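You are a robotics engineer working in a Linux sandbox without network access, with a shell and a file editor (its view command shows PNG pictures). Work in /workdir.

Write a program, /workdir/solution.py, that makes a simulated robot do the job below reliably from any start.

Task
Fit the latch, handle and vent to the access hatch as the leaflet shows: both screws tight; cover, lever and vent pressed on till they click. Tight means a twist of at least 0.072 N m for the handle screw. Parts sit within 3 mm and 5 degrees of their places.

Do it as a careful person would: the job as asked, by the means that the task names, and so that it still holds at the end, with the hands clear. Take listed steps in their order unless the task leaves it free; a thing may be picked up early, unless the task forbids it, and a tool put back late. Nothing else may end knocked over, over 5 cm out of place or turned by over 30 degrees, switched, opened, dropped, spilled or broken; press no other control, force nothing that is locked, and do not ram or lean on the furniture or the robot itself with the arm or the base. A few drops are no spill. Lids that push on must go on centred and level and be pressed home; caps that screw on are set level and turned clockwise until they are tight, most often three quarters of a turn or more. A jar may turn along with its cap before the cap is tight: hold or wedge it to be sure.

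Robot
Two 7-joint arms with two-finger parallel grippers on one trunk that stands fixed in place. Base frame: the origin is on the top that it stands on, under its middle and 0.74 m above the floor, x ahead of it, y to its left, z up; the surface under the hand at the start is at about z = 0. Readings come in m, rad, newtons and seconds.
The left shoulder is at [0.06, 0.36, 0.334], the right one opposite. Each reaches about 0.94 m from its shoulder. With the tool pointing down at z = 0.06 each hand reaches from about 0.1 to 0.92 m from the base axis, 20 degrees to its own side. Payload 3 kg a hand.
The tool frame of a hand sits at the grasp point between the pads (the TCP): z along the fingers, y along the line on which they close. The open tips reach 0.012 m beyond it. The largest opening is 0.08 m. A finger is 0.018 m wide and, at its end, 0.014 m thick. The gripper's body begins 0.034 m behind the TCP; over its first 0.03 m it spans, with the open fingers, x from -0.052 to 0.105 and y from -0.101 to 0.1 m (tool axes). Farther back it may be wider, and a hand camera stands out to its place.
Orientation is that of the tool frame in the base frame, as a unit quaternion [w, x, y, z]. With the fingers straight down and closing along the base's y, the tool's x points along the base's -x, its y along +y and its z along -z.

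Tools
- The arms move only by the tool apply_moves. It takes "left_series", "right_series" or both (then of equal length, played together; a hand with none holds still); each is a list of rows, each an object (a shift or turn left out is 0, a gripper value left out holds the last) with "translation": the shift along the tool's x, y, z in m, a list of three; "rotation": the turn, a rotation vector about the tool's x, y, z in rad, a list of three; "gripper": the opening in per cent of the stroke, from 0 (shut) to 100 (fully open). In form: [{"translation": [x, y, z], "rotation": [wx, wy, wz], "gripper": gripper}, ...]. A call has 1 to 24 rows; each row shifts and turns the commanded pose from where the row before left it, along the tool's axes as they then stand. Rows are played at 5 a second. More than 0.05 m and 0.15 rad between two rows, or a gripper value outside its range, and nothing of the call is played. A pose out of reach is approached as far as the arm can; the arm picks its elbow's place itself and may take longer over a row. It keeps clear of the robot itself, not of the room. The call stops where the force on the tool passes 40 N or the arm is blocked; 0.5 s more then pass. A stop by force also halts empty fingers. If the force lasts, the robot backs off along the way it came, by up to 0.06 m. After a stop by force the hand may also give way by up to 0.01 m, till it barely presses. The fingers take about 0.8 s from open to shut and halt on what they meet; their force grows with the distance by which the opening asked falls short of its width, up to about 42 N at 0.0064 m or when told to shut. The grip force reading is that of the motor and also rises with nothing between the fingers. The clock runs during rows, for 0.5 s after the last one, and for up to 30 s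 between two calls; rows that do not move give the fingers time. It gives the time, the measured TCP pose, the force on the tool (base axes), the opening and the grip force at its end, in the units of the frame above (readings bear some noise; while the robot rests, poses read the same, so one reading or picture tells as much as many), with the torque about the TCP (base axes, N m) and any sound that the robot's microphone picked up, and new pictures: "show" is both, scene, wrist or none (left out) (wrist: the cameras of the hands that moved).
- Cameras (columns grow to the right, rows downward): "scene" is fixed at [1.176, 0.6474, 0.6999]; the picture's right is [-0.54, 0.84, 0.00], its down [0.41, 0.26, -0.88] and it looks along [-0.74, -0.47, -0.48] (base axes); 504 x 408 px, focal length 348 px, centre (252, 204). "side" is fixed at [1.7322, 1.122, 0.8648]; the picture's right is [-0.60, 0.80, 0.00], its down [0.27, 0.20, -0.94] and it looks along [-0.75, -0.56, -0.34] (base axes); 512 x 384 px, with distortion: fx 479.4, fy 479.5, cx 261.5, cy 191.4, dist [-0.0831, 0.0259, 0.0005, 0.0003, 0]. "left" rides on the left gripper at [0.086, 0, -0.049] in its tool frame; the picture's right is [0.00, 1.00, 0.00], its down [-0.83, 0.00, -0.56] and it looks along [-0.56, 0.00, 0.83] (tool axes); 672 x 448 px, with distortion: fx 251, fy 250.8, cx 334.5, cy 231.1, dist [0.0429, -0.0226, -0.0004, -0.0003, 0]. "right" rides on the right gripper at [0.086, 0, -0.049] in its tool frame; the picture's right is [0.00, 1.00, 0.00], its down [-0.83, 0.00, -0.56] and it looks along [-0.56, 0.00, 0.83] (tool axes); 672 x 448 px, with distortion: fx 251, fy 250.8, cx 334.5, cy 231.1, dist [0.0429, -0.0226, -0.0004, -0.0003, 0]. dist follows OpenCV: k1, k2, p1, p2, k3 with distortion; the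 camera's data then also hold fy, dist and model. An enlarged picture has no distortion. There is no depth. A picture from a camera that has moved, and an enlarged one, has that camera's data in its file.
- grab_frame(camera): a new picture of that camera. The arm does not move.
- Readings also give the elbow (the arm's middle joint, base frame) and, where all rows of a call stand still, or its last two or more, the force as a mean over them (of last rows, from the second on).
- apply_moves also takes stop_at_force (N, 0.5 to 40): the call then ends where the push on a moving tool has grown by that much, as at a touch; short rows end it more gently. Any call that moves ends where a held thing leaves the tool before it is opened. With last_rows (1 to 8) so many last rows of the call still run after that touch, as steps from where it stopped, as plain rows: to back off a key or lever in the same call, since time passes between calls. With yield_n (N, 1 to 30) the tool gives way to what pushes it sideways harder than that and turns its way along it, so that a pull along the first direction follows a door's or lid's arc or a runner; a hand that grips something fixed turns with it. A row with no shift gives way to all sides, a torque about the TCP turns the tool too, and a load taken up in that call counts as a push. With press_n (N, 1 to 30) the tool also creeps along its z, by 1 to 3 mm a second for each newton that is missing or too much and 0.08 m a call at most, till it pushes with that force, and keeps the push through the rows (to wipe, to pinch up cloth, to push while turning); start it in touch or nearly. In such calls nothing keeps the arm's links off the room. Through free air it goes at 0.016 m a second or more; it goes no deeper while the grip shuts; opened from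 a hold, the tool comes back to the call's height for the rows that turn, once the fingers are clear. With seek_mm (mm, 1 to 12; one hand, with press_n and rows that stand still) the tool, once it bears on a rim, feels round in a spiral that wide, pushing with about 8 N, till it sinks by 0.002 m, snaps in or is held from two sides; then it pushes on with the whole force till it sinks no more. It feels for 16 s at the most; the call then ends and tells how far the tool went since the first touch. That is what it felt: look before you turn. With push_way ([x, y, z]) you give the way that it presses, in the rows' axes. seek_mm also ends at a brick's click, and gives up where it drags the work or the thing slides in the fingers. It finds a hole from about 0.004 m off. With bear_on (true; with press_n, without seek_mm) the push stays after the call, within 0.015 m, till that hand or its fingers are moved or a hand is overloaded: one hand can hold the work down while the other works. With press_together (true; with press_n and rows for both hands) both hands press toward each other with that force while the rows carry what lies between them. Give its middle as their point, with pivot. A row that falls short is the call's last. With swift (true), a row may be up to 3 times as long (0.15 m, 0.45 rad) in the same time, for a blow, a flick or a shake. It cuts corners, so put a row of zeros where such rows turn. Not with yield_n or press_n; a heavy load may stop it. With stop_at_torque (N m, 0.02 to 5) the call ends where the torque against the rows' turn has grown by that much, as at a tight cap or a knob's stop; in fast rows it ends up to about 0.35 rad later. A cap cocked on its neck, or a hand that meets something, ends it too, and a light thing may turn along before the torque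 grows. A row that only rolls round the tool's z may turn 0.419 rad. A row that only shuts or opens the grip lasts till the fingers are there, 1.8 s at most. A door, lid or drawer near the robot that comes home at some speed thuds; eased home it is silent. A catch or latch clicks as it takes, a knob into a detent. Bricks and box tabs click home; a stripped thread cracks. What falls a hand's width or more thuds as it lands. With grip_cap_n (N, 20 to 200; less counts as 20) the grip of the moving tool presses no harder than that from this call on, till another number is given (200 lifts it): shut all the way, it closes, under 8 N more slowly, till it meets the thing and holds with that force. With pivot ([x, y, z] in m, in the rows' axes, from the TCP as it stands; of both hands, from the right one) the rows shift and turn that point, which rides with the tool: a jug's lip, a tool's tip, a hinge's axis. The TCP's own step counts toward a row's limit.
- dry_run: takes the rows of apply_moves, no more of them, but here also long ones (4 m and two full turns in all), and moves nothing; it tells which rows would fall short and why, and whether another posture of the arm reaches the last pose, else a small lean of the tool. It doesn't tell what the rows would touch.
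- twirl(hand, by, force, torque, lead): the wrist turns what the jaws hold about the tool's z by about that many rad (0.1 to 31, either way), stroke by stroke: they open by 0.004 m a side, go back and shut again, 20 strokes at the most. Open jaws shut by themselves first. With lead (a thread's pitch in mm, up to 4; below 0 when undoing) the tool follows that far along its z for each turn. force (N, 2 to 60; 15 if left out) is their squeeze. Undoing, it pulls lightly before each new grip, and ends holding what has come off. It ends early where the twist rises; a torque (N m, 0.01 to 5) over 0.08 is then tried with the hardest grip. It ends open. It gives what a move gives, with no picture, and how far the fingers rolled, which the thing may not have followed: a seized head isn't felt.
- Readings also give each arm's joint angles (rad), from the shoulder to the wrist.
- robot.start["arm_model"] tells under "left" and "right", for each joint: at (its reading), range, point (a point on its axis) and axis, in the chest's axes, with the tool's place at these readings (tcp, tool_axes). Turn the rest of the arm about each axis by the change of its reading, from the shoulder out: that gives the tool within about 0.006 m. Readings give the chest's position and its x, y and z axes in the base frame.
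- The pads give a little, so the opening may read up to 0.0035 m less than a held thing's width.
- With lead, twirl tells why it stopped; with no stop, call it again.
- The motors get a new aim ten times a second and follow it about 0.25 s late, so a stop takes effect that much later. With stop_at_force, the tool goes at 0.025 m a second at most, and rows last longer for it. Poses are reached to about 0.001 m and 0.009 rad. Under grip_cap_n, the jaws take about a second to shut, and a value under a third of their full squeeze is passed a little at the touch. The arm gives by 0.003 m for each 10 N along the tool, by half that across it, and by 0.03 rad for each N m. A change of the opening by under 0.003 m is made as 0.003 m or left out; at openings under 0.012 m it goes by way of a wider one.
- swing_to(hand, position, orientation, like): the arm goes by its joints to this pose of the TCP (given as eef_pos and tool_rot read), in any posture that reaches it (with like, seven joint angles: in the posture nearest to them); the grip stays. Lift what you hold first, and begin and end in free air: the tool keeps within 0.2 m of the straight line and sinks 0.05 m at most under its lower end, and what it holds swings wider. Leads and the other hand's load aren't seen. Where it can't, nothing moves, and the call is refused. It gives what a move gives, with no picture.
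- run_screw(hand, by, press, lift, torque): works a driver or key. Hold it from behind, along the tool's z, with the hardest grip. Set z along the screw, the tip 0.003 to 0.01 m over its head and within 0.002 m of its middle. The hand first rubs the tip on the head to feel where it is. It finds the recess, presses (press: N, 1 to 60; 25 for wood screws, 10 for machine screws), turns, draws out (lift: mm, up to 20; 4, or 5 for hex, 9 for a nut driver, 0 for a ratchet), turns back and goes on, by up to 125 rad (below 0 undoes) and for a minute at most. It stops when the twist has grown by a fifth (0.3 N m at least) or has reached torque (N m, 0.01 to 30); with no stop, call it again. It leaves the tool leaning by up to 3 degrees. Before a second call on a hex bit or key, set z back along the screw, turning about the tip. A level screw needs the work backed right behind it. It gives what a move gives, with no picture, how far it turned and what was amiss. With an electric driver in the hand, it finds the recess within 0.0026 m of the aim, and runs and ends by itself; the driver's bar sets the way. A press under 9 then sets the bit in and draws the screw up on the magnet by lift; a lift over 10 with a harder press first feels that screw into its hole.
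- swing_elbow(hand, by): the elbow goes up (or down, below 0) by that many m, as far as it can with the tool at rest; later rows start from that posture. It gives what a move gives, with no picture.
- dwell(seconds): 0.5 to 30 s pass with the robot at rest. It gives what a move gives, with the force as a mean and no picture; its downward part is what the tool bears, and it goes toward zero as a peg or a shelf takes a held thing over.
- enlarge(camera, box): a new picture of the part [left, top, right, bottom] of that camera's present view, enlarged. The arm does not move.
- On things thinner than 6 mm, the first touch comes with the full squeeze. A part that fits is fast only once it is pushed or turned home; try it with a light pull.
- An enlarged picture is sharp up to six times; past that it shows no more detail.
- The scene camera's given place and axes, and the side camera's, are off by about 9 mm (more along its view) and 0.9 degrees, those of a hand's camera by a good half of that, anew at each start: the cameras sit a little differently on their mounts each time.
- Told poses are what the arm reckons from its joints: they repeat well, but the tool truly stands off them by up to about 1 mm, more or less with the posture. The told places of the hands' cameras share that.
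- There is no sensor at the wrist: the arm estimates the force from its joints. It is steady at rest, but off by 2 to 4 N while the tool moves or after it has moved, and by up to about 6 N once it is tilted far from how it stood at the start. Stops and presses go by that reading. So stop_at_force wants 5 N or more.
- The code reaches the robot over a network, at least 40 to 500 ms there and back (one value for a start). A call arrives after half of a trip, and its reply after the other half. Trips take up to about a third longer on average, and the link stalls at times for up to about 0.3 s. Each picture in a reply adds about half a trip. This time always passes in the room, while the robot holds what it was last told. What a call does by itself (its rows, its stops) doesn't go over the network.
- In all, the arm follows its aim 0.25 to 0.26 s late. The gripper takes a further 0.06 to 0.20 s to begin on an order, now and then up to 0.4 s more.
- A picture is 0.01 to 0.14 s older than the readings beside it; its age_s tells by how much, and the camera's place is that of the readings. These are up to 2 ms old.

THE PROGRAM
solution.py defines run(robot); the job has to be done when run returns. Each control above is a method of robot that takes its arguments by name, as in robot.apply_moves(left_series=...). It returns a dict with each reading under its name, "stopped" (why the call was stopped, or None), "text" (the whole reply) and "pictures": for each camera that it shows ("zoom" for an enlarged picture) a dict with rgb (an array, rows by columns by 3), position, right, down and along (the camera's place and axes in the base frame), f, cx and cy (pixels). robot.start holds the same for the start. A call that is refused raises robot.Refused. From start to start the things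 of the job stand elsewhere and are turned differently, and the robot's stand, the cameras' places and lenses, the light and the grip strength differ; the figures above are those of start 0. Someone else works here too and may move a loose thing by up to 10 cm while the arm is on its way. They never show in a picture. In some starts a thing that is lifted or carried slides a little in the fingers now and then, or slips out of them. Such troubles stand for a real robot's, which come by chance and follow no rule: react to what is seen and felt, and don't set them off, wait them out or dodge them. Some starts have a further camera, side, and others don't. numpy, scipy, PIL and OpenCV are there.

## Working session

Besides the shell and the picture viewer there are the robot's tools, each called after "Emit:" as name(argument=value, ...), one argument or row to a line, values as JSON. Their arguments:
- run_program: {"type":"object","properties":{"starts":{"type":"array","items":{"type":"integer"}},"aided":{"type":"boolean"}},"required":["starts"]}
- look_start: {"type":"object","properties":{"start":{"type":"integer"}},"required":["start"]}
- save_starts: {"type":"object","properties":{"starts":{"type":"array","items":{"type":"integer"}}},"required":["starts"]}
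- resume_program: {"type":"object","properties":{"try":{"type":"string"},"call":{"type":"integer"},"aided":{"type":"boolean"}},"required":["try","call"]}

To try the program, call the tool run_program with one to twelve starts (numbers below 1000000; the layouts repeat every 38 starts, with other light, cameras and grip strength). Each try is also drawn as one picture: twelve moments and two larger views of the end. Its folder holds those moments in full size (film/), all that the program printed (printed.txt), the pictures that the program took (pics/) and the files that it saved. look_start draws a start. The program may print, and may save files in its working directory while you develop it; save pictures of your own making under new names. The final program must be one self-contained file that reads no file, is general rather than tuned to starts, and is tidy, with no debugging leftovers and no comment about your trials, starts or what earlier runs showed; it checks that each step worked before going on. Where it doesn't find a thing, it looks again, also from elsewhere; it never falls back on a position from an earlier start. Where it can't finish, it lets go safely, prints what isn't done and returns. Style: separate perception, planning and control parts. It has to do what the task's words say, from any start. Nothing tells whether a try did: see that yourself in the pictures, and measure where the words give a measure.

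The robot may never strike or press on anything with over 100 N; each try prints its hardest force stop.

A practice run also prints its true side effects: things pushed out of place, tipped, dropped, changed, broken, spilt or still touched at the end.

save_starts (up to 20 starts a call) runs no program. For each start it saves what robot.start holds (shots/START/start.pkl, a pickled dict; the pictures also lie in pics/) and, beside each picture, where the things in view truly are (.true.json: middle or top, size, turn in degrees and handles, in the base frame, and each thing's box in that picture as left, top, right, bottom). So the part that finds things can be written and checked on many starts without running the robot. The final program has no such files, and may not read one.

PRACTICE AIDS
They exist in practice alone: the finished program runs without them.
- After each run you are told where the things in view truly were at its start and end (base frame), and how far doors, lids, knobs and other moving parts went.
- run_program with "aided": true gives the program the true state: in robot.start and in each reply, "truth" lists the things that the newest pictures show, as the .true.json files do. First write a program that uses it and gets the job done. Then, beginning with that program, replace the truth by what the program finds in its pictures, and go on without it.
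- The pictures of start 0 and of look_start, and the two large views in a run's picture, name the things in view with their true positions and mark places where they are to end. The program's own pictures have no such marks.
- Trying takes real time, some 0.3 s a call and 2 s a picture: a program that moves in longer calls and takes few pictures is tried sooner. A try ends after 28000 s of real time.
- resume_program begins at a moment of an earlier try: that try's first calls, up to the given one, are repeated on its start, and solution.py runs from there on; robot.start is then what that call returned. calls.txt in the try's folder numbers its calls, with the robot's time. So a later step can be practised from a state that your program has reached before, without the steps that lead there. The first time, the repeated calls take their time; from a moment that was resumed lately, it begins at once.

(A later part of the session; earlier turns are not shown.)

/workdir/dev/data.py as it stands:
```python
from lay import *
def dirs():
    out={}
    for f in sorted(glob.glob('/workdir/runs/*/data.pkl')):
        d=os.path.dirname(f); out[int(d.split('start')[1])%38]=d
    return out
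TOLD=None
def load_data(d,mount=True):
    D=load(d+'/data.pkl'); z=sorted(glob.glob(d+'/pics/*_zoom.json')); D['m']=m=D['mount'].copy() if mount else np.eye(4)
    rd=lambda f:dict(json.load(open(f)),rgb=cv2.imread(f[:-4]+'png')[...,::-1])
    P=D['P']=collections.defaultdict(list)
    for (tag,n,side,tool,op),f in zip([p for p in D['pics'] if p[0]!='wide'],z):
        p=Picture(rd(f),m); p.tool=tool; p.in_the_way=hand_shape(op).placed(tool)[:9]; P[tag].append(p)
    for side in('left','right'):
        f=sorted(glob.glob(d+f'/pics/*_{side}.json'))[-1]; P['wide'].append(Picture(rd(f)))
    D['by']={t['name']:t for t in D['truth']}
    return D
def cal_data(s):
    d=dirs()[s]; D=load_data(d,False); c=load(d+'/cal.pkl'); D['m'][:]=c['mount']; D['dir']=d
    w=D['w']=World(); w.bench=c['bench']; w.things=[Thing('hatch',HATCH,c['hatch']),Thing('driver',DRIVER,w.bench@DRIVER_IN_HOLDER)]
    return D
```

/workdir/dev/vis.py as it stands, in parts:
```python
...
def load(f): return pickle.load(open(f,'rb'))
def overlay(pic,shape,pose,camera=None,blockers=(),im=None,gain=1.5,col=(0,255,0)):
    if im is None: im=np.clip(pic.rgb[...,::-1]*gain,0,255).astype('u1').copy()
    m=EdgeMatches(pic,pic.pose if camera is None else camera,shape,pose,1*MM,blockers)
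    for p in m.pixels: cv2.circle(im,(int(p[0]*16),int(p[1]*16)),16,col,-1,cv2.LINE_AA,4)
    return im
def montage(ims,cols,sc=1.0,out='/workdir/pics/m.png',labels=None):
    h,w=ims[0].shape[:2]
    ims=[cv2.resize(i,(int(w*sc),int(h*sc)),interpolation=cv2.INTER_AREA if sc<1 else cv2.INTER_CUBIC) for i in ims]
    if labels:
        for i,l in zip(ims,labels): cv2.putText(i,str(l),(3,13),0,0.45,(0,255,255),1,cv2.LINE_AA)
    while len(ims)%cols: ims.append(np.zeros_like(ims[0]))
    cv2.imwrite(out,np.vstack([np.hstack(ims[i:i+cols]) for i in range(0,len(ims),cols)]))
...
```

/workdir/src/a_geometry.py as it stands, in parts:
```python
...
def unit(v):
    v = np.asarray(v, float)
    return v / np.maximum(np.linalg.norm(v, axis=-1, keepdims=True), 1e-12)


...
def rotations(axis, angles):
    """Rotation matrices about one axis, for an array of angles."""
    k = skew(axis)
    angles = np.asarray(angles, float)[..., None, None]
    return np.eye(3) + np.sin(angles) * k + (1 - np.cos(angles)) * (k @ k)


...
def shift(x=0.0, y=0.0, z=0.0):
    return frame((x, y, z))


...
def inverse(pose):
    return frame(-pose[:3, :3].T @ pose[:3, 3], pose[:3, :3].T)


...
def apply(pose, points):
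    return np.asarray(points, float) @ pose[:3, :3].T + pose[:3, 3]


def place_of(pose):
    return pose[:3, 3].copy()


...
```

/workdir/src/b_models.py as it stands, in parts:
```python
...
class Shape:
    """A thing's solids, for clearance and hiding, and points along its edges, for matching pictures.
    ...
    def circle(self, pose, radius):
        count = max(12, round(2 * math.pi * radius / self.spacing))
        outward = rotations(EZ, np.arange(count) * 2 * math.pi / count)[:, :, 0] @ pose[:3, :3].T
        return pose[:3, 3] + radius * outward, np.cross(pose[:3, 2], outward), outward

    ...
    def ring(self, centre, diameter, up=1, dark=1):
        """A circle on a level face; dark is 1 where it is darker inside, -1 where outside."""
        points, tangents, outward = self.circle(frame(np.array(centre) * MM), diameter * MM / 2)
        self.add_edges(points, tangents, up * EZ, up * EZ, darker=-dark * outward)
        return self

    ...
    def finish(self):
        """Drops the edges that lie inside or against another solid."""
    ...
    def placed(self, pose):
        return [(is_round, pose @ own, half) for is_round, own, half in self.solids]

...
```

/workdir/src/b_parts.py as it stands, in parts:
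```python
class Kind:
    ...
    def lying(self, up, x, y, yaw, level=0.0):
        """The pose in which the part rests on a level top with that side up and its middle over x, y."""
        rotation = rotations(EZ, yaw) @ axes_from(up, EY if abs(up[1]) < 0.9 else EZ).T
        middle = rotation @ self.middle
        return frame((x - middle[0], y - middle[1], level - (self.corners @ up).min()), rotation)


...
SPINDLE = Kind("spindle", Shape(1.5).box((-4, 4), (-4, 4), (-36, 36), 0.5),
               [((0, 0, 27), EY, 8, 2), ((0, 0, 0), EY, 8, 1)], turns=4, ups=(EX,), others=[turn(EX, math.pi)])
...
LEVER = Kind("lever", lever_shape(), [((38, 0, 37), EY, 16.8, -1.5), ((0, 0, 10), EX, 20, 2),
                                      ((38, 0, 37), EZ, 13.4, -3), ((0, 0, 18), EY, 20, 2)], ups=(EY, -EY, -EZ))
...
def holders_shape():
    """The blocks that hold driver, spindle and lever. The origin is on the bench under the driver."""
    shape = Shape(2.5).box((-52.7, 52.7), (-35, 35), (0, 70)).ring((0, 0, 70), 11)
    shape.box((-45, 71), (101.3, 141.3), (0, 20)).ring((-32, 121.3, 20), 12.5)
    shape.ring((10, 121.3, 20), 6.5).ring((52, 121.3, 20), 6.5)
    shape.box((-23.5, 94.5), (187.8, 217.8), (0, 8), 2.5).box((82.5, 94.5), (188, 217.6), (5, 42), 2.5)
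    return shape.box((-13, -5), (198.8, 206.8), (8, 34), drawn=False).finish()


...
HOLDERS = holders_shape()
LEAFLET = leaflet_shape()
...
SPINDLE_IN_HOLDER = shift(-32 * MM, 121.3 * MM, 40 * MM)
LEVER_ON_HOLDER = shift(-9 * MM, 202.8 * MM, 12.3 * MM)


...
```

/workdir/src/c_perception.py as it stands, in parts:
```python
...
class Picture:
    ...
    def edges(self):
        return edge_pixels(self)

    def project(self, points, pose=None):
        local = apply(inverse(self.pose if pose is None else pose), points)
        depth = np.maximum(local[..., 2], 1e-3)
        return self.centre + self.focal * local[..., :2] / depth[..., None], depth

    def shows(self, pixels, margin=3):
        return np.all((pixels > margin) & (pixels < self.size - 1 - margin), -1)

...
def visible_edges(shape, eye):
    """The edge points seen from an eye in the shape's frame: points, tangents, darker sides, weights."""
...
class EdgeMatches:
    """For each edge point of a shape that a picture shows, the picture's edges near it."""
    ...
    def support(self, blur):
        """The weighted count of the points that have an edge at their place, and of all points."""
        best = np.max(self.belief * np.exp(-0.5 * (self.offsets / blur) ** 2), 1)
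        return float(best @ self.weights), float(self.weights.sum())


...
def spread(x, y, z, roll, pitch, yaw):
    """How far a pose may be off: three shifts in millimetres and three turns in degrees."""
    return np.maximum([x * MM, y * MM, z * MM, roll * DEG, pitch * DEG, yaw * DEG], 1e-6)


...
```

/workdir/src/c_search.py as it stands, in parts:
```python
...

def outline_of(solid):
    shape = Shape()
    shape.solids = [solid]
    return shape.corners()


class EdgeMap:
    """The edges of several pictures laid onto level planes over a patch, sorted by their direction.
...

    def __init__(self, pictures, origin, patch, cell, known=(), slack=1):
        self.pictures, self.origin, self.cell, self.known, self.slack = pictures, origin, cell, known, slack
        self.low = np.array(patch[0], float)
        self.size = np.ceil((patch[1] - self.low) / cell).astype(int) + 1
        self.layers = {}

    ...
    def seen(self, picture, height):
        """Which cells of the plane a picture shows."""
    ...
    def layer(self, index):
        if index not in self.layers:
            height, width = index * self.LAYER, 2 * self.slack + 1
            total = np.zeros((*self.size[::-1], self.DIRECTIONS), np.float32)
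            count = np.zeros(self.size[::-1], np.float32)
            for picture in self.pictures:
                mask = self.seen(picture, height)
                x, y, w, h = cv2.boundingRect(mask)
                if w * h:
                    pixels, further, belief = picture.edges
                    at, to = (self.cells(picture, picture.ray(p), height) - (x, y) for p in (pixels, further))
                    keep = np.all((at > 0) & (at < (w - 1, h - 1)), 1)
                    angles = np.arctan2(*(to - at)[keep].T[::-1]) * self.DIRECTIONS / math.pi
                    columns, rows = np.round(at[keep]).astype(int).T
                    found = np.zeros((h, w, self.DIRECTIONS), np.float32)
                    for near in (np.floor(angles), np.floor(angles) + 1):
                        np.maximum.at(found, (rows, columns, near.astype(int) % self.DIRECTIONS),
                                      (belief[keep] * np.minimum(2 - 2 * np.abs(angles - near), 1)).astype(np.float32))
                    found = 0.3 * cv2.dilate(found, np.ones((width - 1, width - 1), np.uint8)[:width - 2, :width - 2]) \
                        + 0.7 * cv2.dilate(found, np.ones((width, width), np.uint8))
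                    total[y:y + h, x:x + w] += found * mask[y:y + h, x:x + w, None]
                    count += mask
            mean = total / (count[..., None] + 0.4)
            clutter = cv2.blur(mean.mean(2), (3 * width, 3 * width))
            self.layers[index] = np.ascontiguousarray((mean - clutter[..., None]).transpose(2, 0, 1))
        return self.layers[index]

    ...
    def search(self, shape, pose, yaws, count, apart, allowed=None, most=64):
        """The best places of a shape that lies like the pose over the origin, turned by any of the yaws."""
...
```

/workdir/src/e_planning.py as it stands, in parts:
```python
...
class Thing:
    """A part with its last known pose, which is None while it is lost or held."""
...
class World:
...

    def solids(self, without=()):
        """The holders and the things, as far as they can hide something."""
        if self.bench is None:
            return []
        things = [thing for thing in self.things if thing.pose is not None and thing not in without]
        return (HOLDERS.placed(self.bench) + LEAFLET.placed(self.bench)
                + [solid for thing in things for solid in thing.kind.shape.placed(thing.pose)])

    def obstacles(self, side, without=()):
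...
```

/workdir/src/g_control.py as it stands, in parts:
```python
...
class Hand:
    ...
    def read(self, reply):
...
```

View /workdir/pics/m.png

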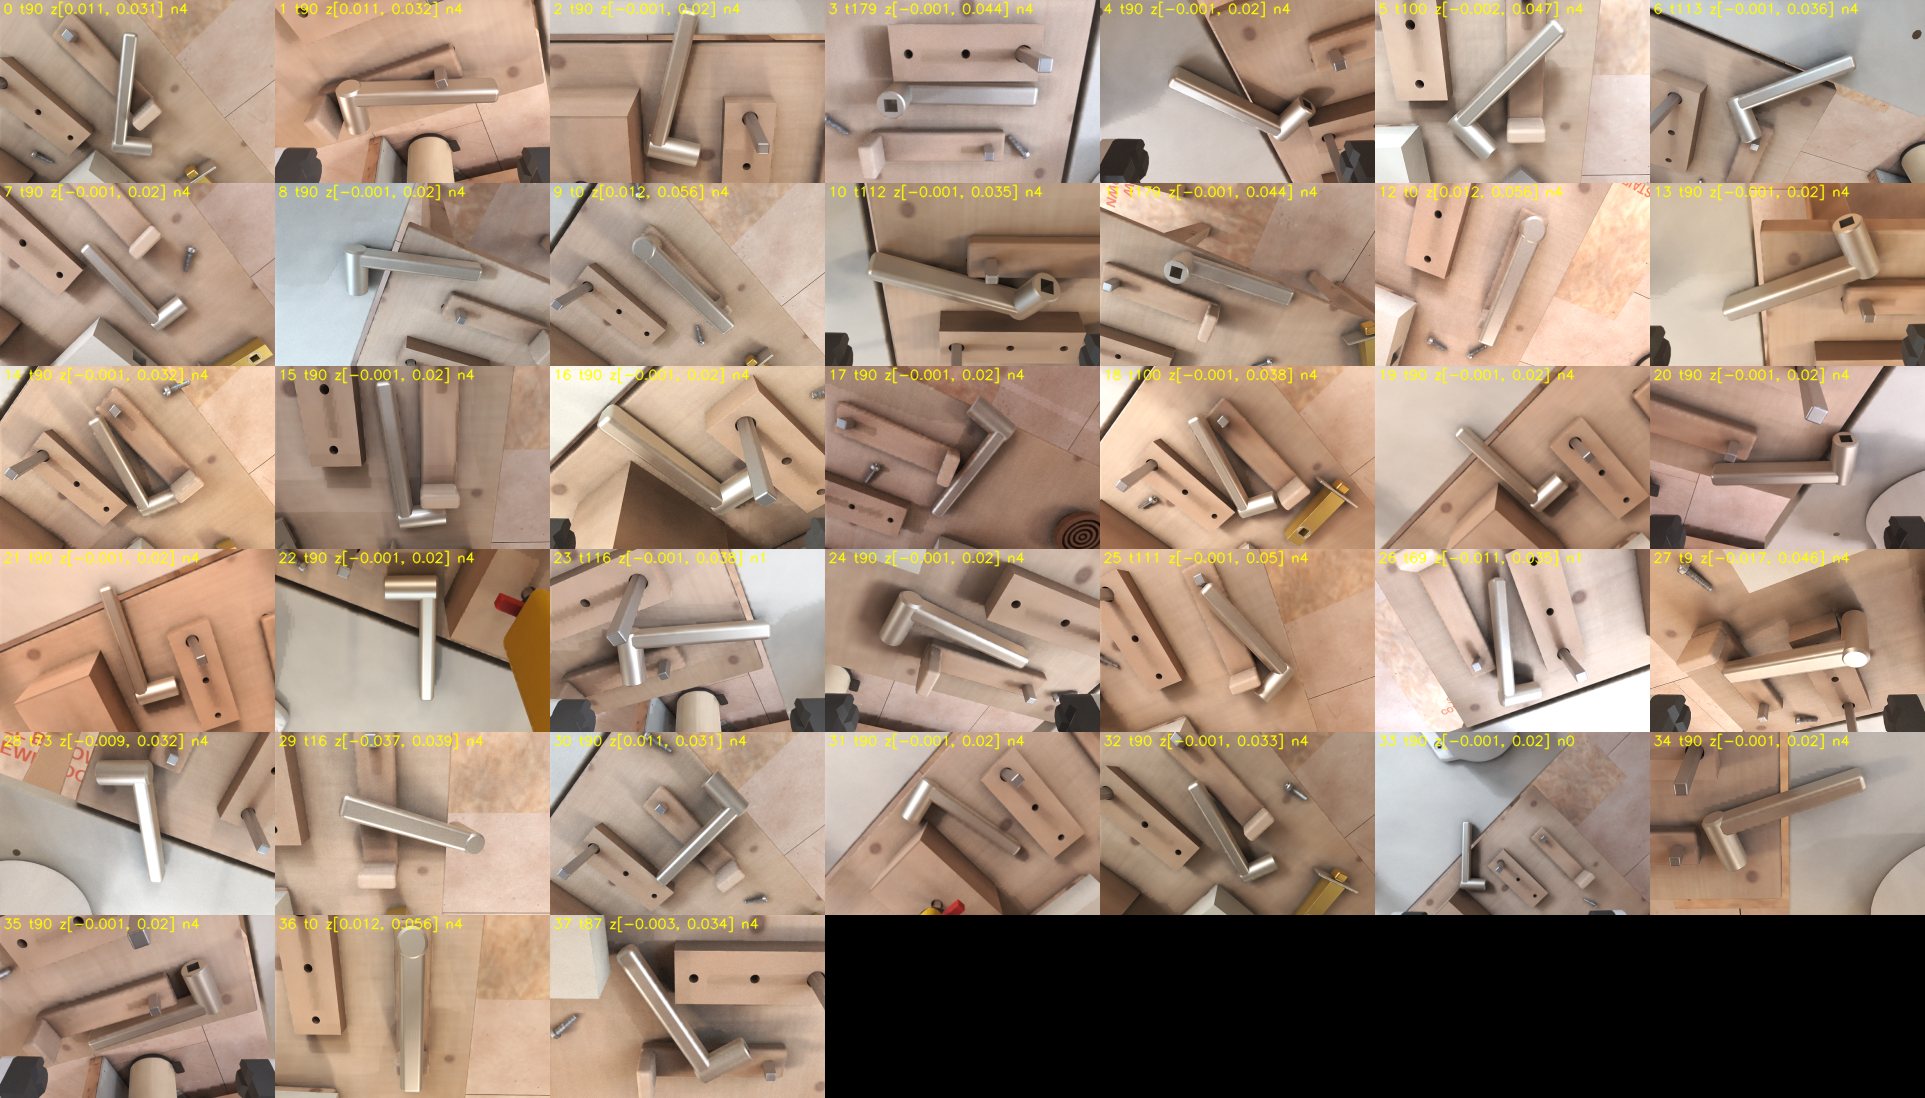

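```bash
cd /workdir/dev; cat > t15.py <<'E'
from data import *
Ds=[cal_data(s) for s in(2,7,19,21,31,24,3,11,17,15)]
def make(p):
    sh=Shape(1.5).box((p['ax0'],p['ax1']),(p['ay0'],p['ay1']),(0,p['az']),p['ar']).ring((0,0,p['az']),p['ah'])
    sh.box((p['bx0'],p['bx1']),(p['by0'],p['by1']),(0,p['bz']),p['br']).ring((-32,121.3,p['bz']),p['bh']).ring((10,121.3,p['bz']),6.5).ring((52,121.3,p['bz']),6.5)
    sh.box((p['cx0'],p['cx1']),(p['cy0'],p['cy1']),(0,p['cz']),p['cr']).box((p['dx0'],p['dx1']),(p['dy0'],p['dy1']),(p['cz']-2.5,p['dz']),p['cr'])
    return sh.box((p['ex']-p['es'],p['ex']+p['es']),(p['ey']-p['es'],p['ey']+p['es']),(p['cz'],p['ez']),.5).finish()
p=dict(ax0=-52.7,ax1=52.7,ay0=-35,ay1=35,az=70,ar=0,ah=11,bx0=-45,bx1=71,by0=101.3,by1=141.3,bz=20,br=0,bh=12.5,cx0=-23.5,cx1=94.5,cy0=187.8,cy1=217.8,cz=12,cr=2.5,dx0=82.5,dx1=94.5,dy0=188,dy1=217.6,dz=42,ex=-9,ey=202.8,es=4,ez=24)
def score(p,sel):
    sh=make(p); sh.edges=sh.edges[sel(sh.edges)]; a=b=0
    for D in Ds:
        for pic in D['P']['lever']:
            m=EdgeMatches(pic,pic.pose,sh,D['w'].bench,1*MM,D['w'].solids()[len(HOLDERS.solids):]); x,y=m.support(max(1,.45*MM*m.scale)); a+=x; b+=y
    return a/b
sels=dict(c=lambda e:e[:,1]>.17,d=lambda e:(e[:,1]>.17)&(e[:,0]>.07),e=lambda e:(abs(e[:,1]-.203)<.009)&(abs(e[:,0]+.009)<.009))
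for rnd,steps in enumerate(((-4,-2,0,2,4),(-1,-.5,0,.5,1))):
    for k in ('ez','ex','ey','es','cz','cx0','cx1','cy0','cy1','cr','dz','dx0','dx1','dy0','dy1'):
        st=[d/(4 if k in('es','cr') else 1) for d in steps]; sc=[score({**p,k:p[k]+d},sels[k[0]]) for d in st]; p[k]+=st[np.argmax(sc)]
        if rnd: print(k,p[k],np.round(sc,2))
E
OMP_NUM_THREADS=1 python3 t15.py
```

```text
ez 28.0 [0.49 0.5  0.52 0.51 0.47]
ex -10.0 [0.39 0.44 0.52 0.58 0.62]
ey 202.8 [0.38 0.51 0.62 0.59 0.45]
es 3.875 [0.64 0.65 0.62 0.57 0.52]
cz 12.0 [0.55 0.56 0.57 0.56 0.55]
cx0 -25.0 [0.55 0.56 0.57 0.57 0.57]
cx1 94.0 [0.57 0.58 0.57 0.57 0.57]
cy0 188.3 [0.52 0.55 0.58 0.59 0.55]
cy1 217.8 [0.58 0.59 0.59 0.59 0.58]
cr 2.75 [0.6  0.6  0.59 0.59 0.58]
dz 42.0 [0.58 0.61 0.64 0.63 0.58]
dx0 82.5 [0.56 0.64 0.64 0.58 0.56]
dx1 94.0 [0.61 0.65 0.64 0.56 0.52]
dy0 188.0 [0.6  0.63 0.65 0.63 0.59]
dy1 217.6 [0.62 0.63 0.65 0.64 0.62]
```

```bash
cd /workdir; python3 - <<'E'
p='/workdir/src/b_parts.py'; s=open(p).read()
s=s.replace('''    shape.box((-23.5, 94.5), (187.8, 217.8), (0, 8), 2.5).box((82.5, 94.5), (188, 217.6), (5, 42), 2.5)
    return shape.box((-13, -5), (198.8, 206.8), (8, 34), drawn=False).finish()''','''    shape.box((-25, 94), (188.2, 217.8), (0, 12), 2.5).box((82.3, 94), (188.2, 217.8), (9, 42), 2.5)
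    return shape.box((-14.4, -6.6), (199, 206.8), (12, 28), 0.5).finish()''')
s=s.replace("LEVER_ON_HOLDER = shift(-9 * MM, 202.8 * MM, 12.3 * MM)\n","")
open(p,'w').write(s)
p='/workdir/src/c_search.py'; s=open(p).read()
s=s.replace('''    def __init__(self, pictures, origin, patch, cell, known=(), slack=1):
        self.pictures, self.origin, self.cell, self.known, self.slack = pictures, origin, cell, known, slack
''','''    def __init__(self, pictures, origin, patch, cell, known=(), slack=1):
        self.pictures, self.origin, self.cell, self.slack = pictures, origin, cell, slack
        self.known = [solid for shape, pose in known for solid in shape.placed(pose)]
        self.edges = [unexplained_edges(picture, known) for picture in pictures]
''')
s=s.replace('''            for picture in self.pictures:
                mask = self.seen(picture, height)
                x, y, w, h = cv2.boundingRect(mask)
                if w * h:
                    pixels, further, belief = picture.edges
''','''            for picture, (pixels, further, belief) in zip(self.pictures, self.edges):
                mask = self.seen(picture, height)
                x, y, w, h = cv2.boundingRect(mask)
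                if w * h:
''')
s=s.replace('''def outline_of(solid):''','''def unexplained_edges(picture, known):
    """The picture's edge pixels without those that belong to the known shapes at their poses."""
    pixels, further, belief = picture.edges
    drawn = np.zeros((*picture.size[::-1], 2), np.float32)
    for shape, pose in known:
        points, tangents, _, _ = visible_edges(shape, apply(inverse(pose), place_of(picture.pose)))
        (starts, depth), (ends, _) = (picture.project(apply(pose, points + side * shape.spacing * tangents))
                                      for side in (-0.6, 0.6))
        for i in np.nonzero(picture.shows(starts, -20))[0]:
            cv2.line(drawn, starts[i].round().astype(int), ends[i].round().astype(int),
                     unit(ends[i] - starts[i]).tolist(), max(3, round(2.5 * MM * picture.focal / depth[i])))
    keep = np.abs(np.sum(drawn[pixels[:, 1], pixels[:, 0]] * (further - pixels), 1)) < 0.95
    return pixels[keep], further[keep], belief[keep]


def outline_of(solid):''')
open(p,'w').write(s)
p='/workdir/src/e_planning.py'; s=open(p).read()
s=s.replace('''    def solids(self, without=()):
        """The holders and the things, as far as they can hide something."""
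        if self.bench is None:
            return []
        things = [thing for thing in self.things if thing.pose is not None and thing not in without]
        return (HOLDERS.placed(self.bench) + LEAFLET.placed(self.bench)
                + [solid for thing in things for solid in thing.kind.shape.placed(thing.pose)])
''','''    def shapes(self, without=()):
        """The holders and the things, each with its pose."""
        fixed = [] if self.bench is None else [(HOLDERS, self.bench), (LEAFLET, self.bench)]
        return fixed + [(t.kind.shape, t.pose) for t in self.things if t.pose is not None and t not in without]

    def solids(self, without=()):
        return [solid for shape, pose in self.shapes(without) for solid in shape.placed(pose)]
''')
open(p,'w').write(s)
E
cd dev; cat > t16.py <<'E'
from data import *
PATCH=np.array([[-.2,-.13],[.6,.31]])
def fit_on(pics,kind,pose,w,sp,reach):
    pts=apply(pose,kind.corners); seen=[p for p in pics if p.shows(p.project(pts)[0]).mean()>.3]
    return Fit(seen,kind.shape,pose,sp,reach*MM,w.solids()) if seen else None
for s in [int(a) for a in sys.argv[1:]] or range(38):
    D=cal_data(s); w=D['w']; P=D['P']; f=load(D['dir']+'/found.pkl'); w.things+=[Thing(n,globals()[n.upper()],p) for n,p in f.items() if n[:5]!='screw']+[Thing('s',SPINDLE,w.bench@SPINDLE_IN_HOLDER)]
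    t0=time.time(); m=EdgeMap(P['tile'],w.bench,PATCH,3*MM,w.shapes()); c=[]
    for roll,pitch,level in itertools.product((0,65,90,115,180,-65,-90,-115),(-13,0,13),(0,12)):
        if level and pitch: continue
        up=rotations(EX,roll*DEG)@rotations(EY,pitch*DEG)@EZ
        c+=m.search(LEVER.shape,LEVER.lying(up,0,0,0,level*MM),np.arange(0,360,5)*DEG,1,.02,most=44)
    c.sort(key=lambda x:-x[0]); t1=time.time()-t0
    fs=[fit_on(P['tile'],LEVER,p,w,spread(6,6,6,15,15,8),9) for _,p in c[:8]]; fs=[x for x in fs if x]; b=max(fs,key=lambda f:f.score); t2=time.time()-t0
    g=fit_on(P['tile']+P['lever'],LEVER,b.pose,w,spread(3,3,3,8,8,4),5)
    t=D['by'][NAMES['lever']]; e=lambda p:np.linalg.norm(apply(p,LEVER.middle)-t['centre'])*1000; tl=lambda p:np.arccos(p[2,2])/DEG-t['tilt']
    print(s,'map %.2f e%.0f |'%(c[0][0],e(c[0][1])),' '.join('%.2f'%x.score for x in fs),'| e%.1f t%.0f | %.2f e%.1f t%.0f'%(e(b.pose),tl(b.pose),g.score,e(g.pose),tl(g.pose)),'%.1f %.1f'%(t1,t2))
    f['lever']=g.pose; pickle.dump(f,open(D['dir']+'/found2.pkl','wb'))
E
export OMP_NUM_THREADS=1; (python3 t16.py $(seq 0 18) > o1 & python3 t16.py $(seq 19 37) > o2; wait); cat o1 o2
```

```text
0 map 0.50 e1 | 0.80 0.80 0.67 0.51 0.78 0.71 0.74 0.53 | e2.2 t0 | 0.78 e1.3 t1 2.7 3.3
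1 map 0.46 e1 | 0.77 0.76 0.77 0.68 0.44 0.49 0.76 0.77 | e2.8 t-2 | 0.72 e1.9 t-1 2.6 3.0
2 map 0.45 e8 | 0.70 0.76 0.50 0.71 0.39 0.58 0.76 0.18 | e2.2 t1 | 0.73 e1.8 t-3 3.3 3.9
3 map 0.39 e12 | 0.65 0.72 0.43 0.42 0.56 0.42 0.49 0.44 | e2.1 t-1 | 0.73 e0.9 t0 3.3 3.9
4 map 0.50 e1 | 0.78 0.60 0.58 0.72 0.48 0.21 0.47 0.50 | e2.8 t-3 | 0.75 e2.1 t-2 3.1 3.5
5 map 0.48 e7 | 0.82 0.77 0.81 0.77 0.51 0.34 0.59 0.56 | e1.2 t1 | 0.79 e0.7 t1 2.8 3.5
6 map 0.44 e2 | 0.80 0.80 0.43 0.61 0.55 0.44 0.33 0.29 | e1.1 t-0 | 0.77 e1.3 t-0 2.8 3.2
7 map 0.49 e2 | 0.80 0.69 0.63 0.57 0.65 0.57 0.71 0.53 | e1.5 t-2 | 0.77 e1.0 t-2 3.3 3.9
8 map 0.47 e1 | 0.75 0.61 0.72 0.56 0.48 0.33 0.68 0.59 | e5.2 t-5 | 0.72 e2.6 t-1 3.2 3.5
9 map 0.50 e1 | 0.76 0.41 0.34 0.73 0.44 0.47 0.44 0.34 | e3.6 t4 | 0.72 e1.1 t0 3.7 4.1
10 map 0.47 e2 | 0.78 0.78 0.77 0.57 0.78 0.78 0.55 0.49 | e1.1 t-2 | 0.76 e0.5 t1 2.9 3.6
11 map 0.51 e1 | 0.72 0.53 0.55 0.56 0.55 0.62 0.56 0.41 | e1.0 t1 | 0.75 e0.3 t0 3.3 3.7
12 map 0.46 e1 | 0.62 0.15 0.46 0.69 0.43 0.37 0.33 0.39 | e4.8 t1 | 0.70 e2.7 t1 4.0 4.4
13 map 0.50 e3 | 0.73 0.17 0.73 0.74 0.73 0.69 0.54 0.41 | e4.2 t4 | 0.71 e1.4 t2 2.7 3.1
14 map 0.45 e5 | 0.84 0.85 0.57 0.25 0.81 0.74 0.51 0.51 | e0.9 t0 | 0.81 e1.0 t1 3.6 4.2
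15 map 0.52 e1 | 0.79 0.64 0.79 0.76 0.54 0.62 0.40 0.58 | e1.5 t-2 | 0.77 e1.2 t-2 2.8 3.4
16 map 0.52 e1 | 0.79 0.77 0.69 0.45 0.69 0.59 0.54 0.58 | e2.6 t-2 | 0.77 e1.5 t-1 3.8 4.7
17 map 0.43 e0 | 0.82 0.56 0.81 0.41 0.57 0.53 0.65 0.57 | e2.3 t1 | 0.81 e1.8 t-1 4.9 5.3
18 map 0.54 e3 | 0.82 0.82 0.80 0.46 0.53 0.82 0.77 0.68 | e2.5 t-3 | 0.79 e2.8 t-2 2.9 3.7
19 map 0.50 e9 | 0.69 0.74 0.51 0.75 0.74 0.53 0.37 0.43 | e1.9 t-3 | 0.72 e1.9 t-1 2.8 3.4
20 map 0.47 e1 | 0.69 0.51 0.57 0.50 0.30 0.66 0.46 0.49 | e7.4 t-1 | 0.64 e7.9 t-2 3.0 3.3
21 map 0.45 e1 | 0.70 0.70 0.71 0.61 0.51 0.36 0.71 0.58 | e1.6 t-2 | 0.71 e1.4 t1 2.9 3.7
22 map 0.51 e3 | 0.77 0.67 0.77 0.68 0.69 0.61 0.54 0.39 | e3.4 t-1 | 0.73 e2.2 t-1 2.9 3.5
23 map 0.45 e3 | 0.81 0.56 0.63 0.53 0.17 0.58 0.49 0.51 | e1.9 t1 | 0.81 e1.9 t-0 2.9 3.2
24 map 0.50 e0 | 0.81 0.81 0.81 0.80 0.63 0.75 0.56 0.66 | e2.2 t-2 | 0.79 e1.6 t-2 2.9 3.4
25 map 0.46 e6 | 0.70 0.65 0.70 0.56 0.51 0.66 0.45 0.40 | e5.4 t-3 | 0.61 e3.9 t-1 2.7 3.1
26 map 0.42 e5 | 0.49 0.68 0.60 0.48 0.54 0.55 0.73 0.43 | e3.8 t-1 | 0.72 e3.8 t3 3.1 3.5
27 map 0.49 e8 | 0.87 0.87 0.68 0.57 0.67 0.74 0.72 0.46 | e1.1 t0 | 0.84 e1.2 t0 3.3 3.9
28 map 0.46 e4 | 0.79 0.78 0.79 0.79 0.79 0.60 0.78 0.51 | e1.7 t6 | 0.70 e2.5 t0 3.0 3.3
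29 map 0.40 e33 | 0.50 0.55 0.65 0.62 0.46 0.23 0.58 0.51 | e17.9 t66 | 0.56 e19.0 t69 4.3 4.9
30 map 0.44 e10 | 0.62 0.82 0.82 0.55 0.82 0.49 0.61 0.47 | e1.4 t-1 | 0.80 e1.0 t-0 4.3 4.8
31 map 0.44 e9 | 0.55 0.69 0.58 0.39 0.49 0.39 0.54 0.35 | e4.7 t-7 | 0.63 e2.4 t-2 3.3 3.9
32 map 0.50 e6 | 0.81 0.81 0.78 0.81 0.54 0.50 0.80 0.49 | e1.3 t-1 | 0.78 e1.5 t-2 3.0 3.6
33 map 0.50 e2 | 0.81 0.68 0.63 0.62 0.80 0.56 0.52 0.52 | e2.5 t-1 | 0.81 e2.5 t-1 3.2 3.7
34 map 0.49 e2 | 0.80 0.81 0.82 0.77 0.82 0.57 0.33 0.60 | e7.9 t-0 | 0.76 e3.5 t-1 3.2 3.6
35 map 0.53 e1 | 0.68 0.72 0.74 0.53 0.62 0.73 0.57 0.40 | e3.0 t2 | 0.74 e1.7 t-1 2.9 3.2
36 map 0.48 e494 | 0.22 0.17 0.11 0.06 0.75 0.20 0.17 0.12 | e1.7 t4 | 0.75 e1.7 t2 2.8 3.2
37 map 0.42 e7 | 0.84 0.84 0.84 0.16 0.28 0.84 0.40 0.21 | e2.7 t-1 | 0.81 e2.1 t-1 3.7 4.1
```

```bash
cd /workdir/dev; cat > t17.py <<'E'
from data import *
ims=[];lab=[]
for s in(20,25,34,18,12,28):
    D=cal_data(s); f=load(D['dir']+'/found2.pkl')
    for p in D['P']['lever'][:3]: ims.append(overlay(p,LEVER.shape,f['lever'],blockers=D['w'].solids(),gain=1.3)); lab.append(s)
montage(ims,4,.72,labels=lab)
E
python3 t17.py
```

```text
(no output)
```

View /workdir/pics/m.png

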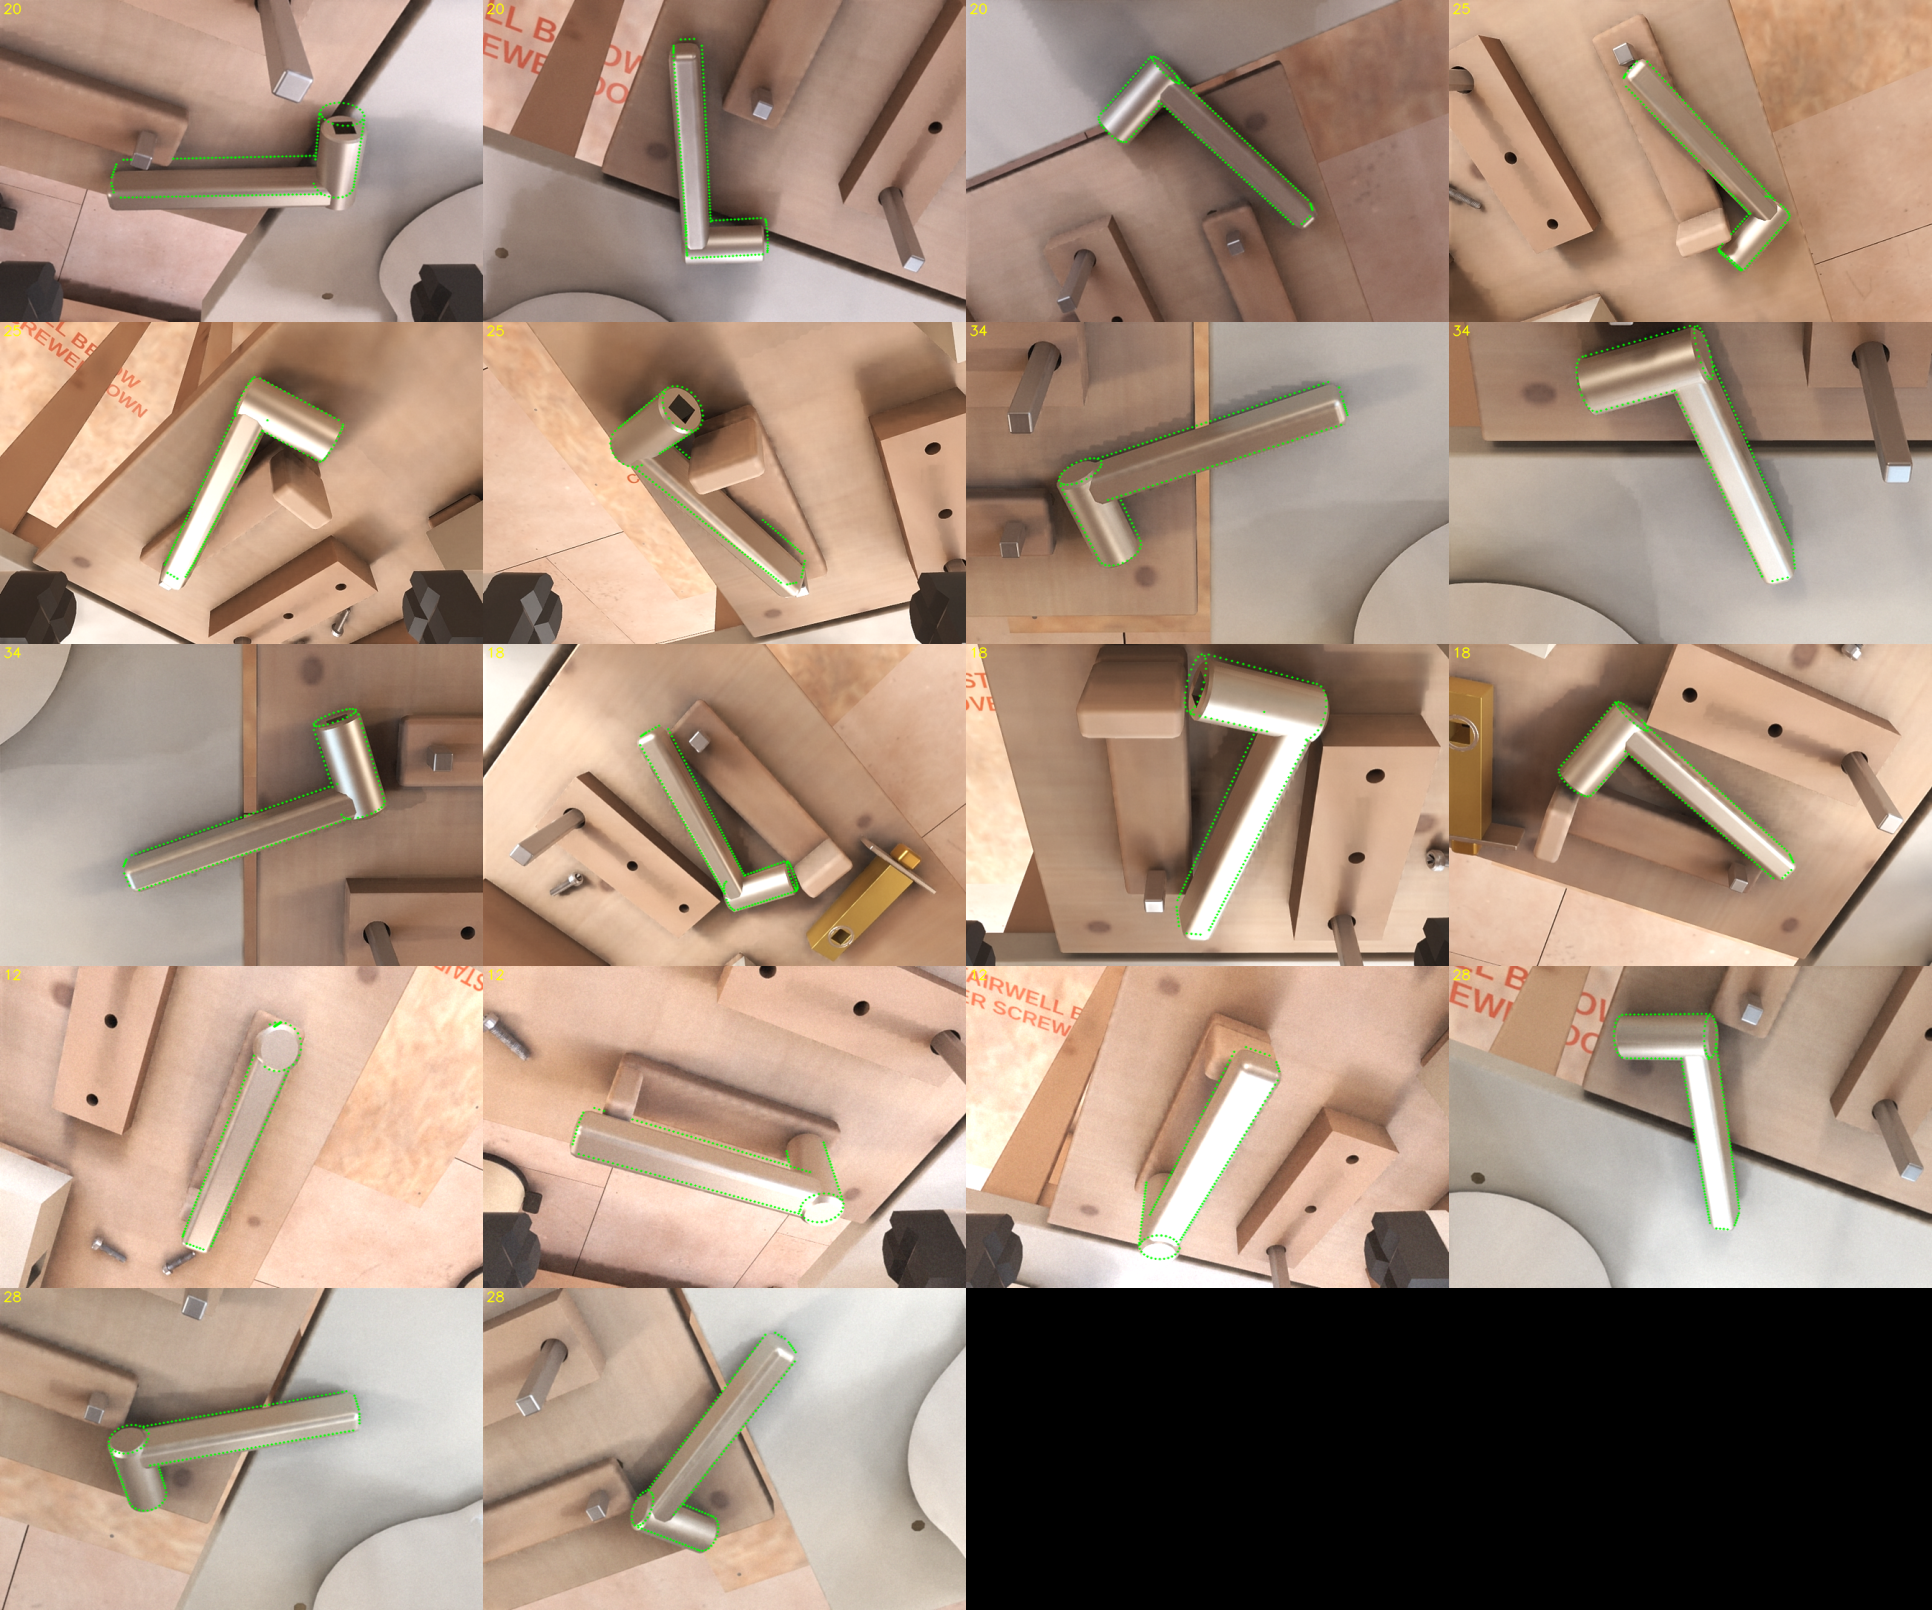

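```bash
cd /workdir/dev; cat > t17.py <<'E'
from data import *
ims=[];lab=[]
for s,k,at in((27,0,(0,0,30)),(27,1,(105,0,37)),(14,1,(0,0,25)),(14,2,(105,0,37)),(11,0,(0,0,0)),(11,1,(105,0,37)),(37,1,(0,0,25)),(37,2,(105,0,37)),(9,1,(0,0,40)),(9,2,(105,0,37)),(30,0,(0,0,25)),(30,3,(105,0,37))):
    D=cal_data(s); f=load(D['dir']+'/found2.pkl'); p=D['P']['lever'][k]; c,d=p.project(apply(f['lever'],np.array(at)*MM)); z=460/(.06*p.focal/d)
    im=cv2.warpAffine(np.clip(p.rgb[...,::-1]*1.2,0,255).astype('u1'),np.array([[z,0,230-z*c[0]],[0,z,230-z*c[1]]]),(460,460),flags=cv2.INTER_CUBIC)
    for q in EdgeMatches(p,p.pose,LEVER.shape,f['lever'],1*MM,()).pixels: cv2.circle(im,tuple(((q-c)*z+230).round().astype(int).tolist()),1,(0,255,0),-1)
    ims.append(im); lab.append(s)
montage(ims,4,1,labels=lab)
E
python3 t17.py
```

```text
(no output)
```

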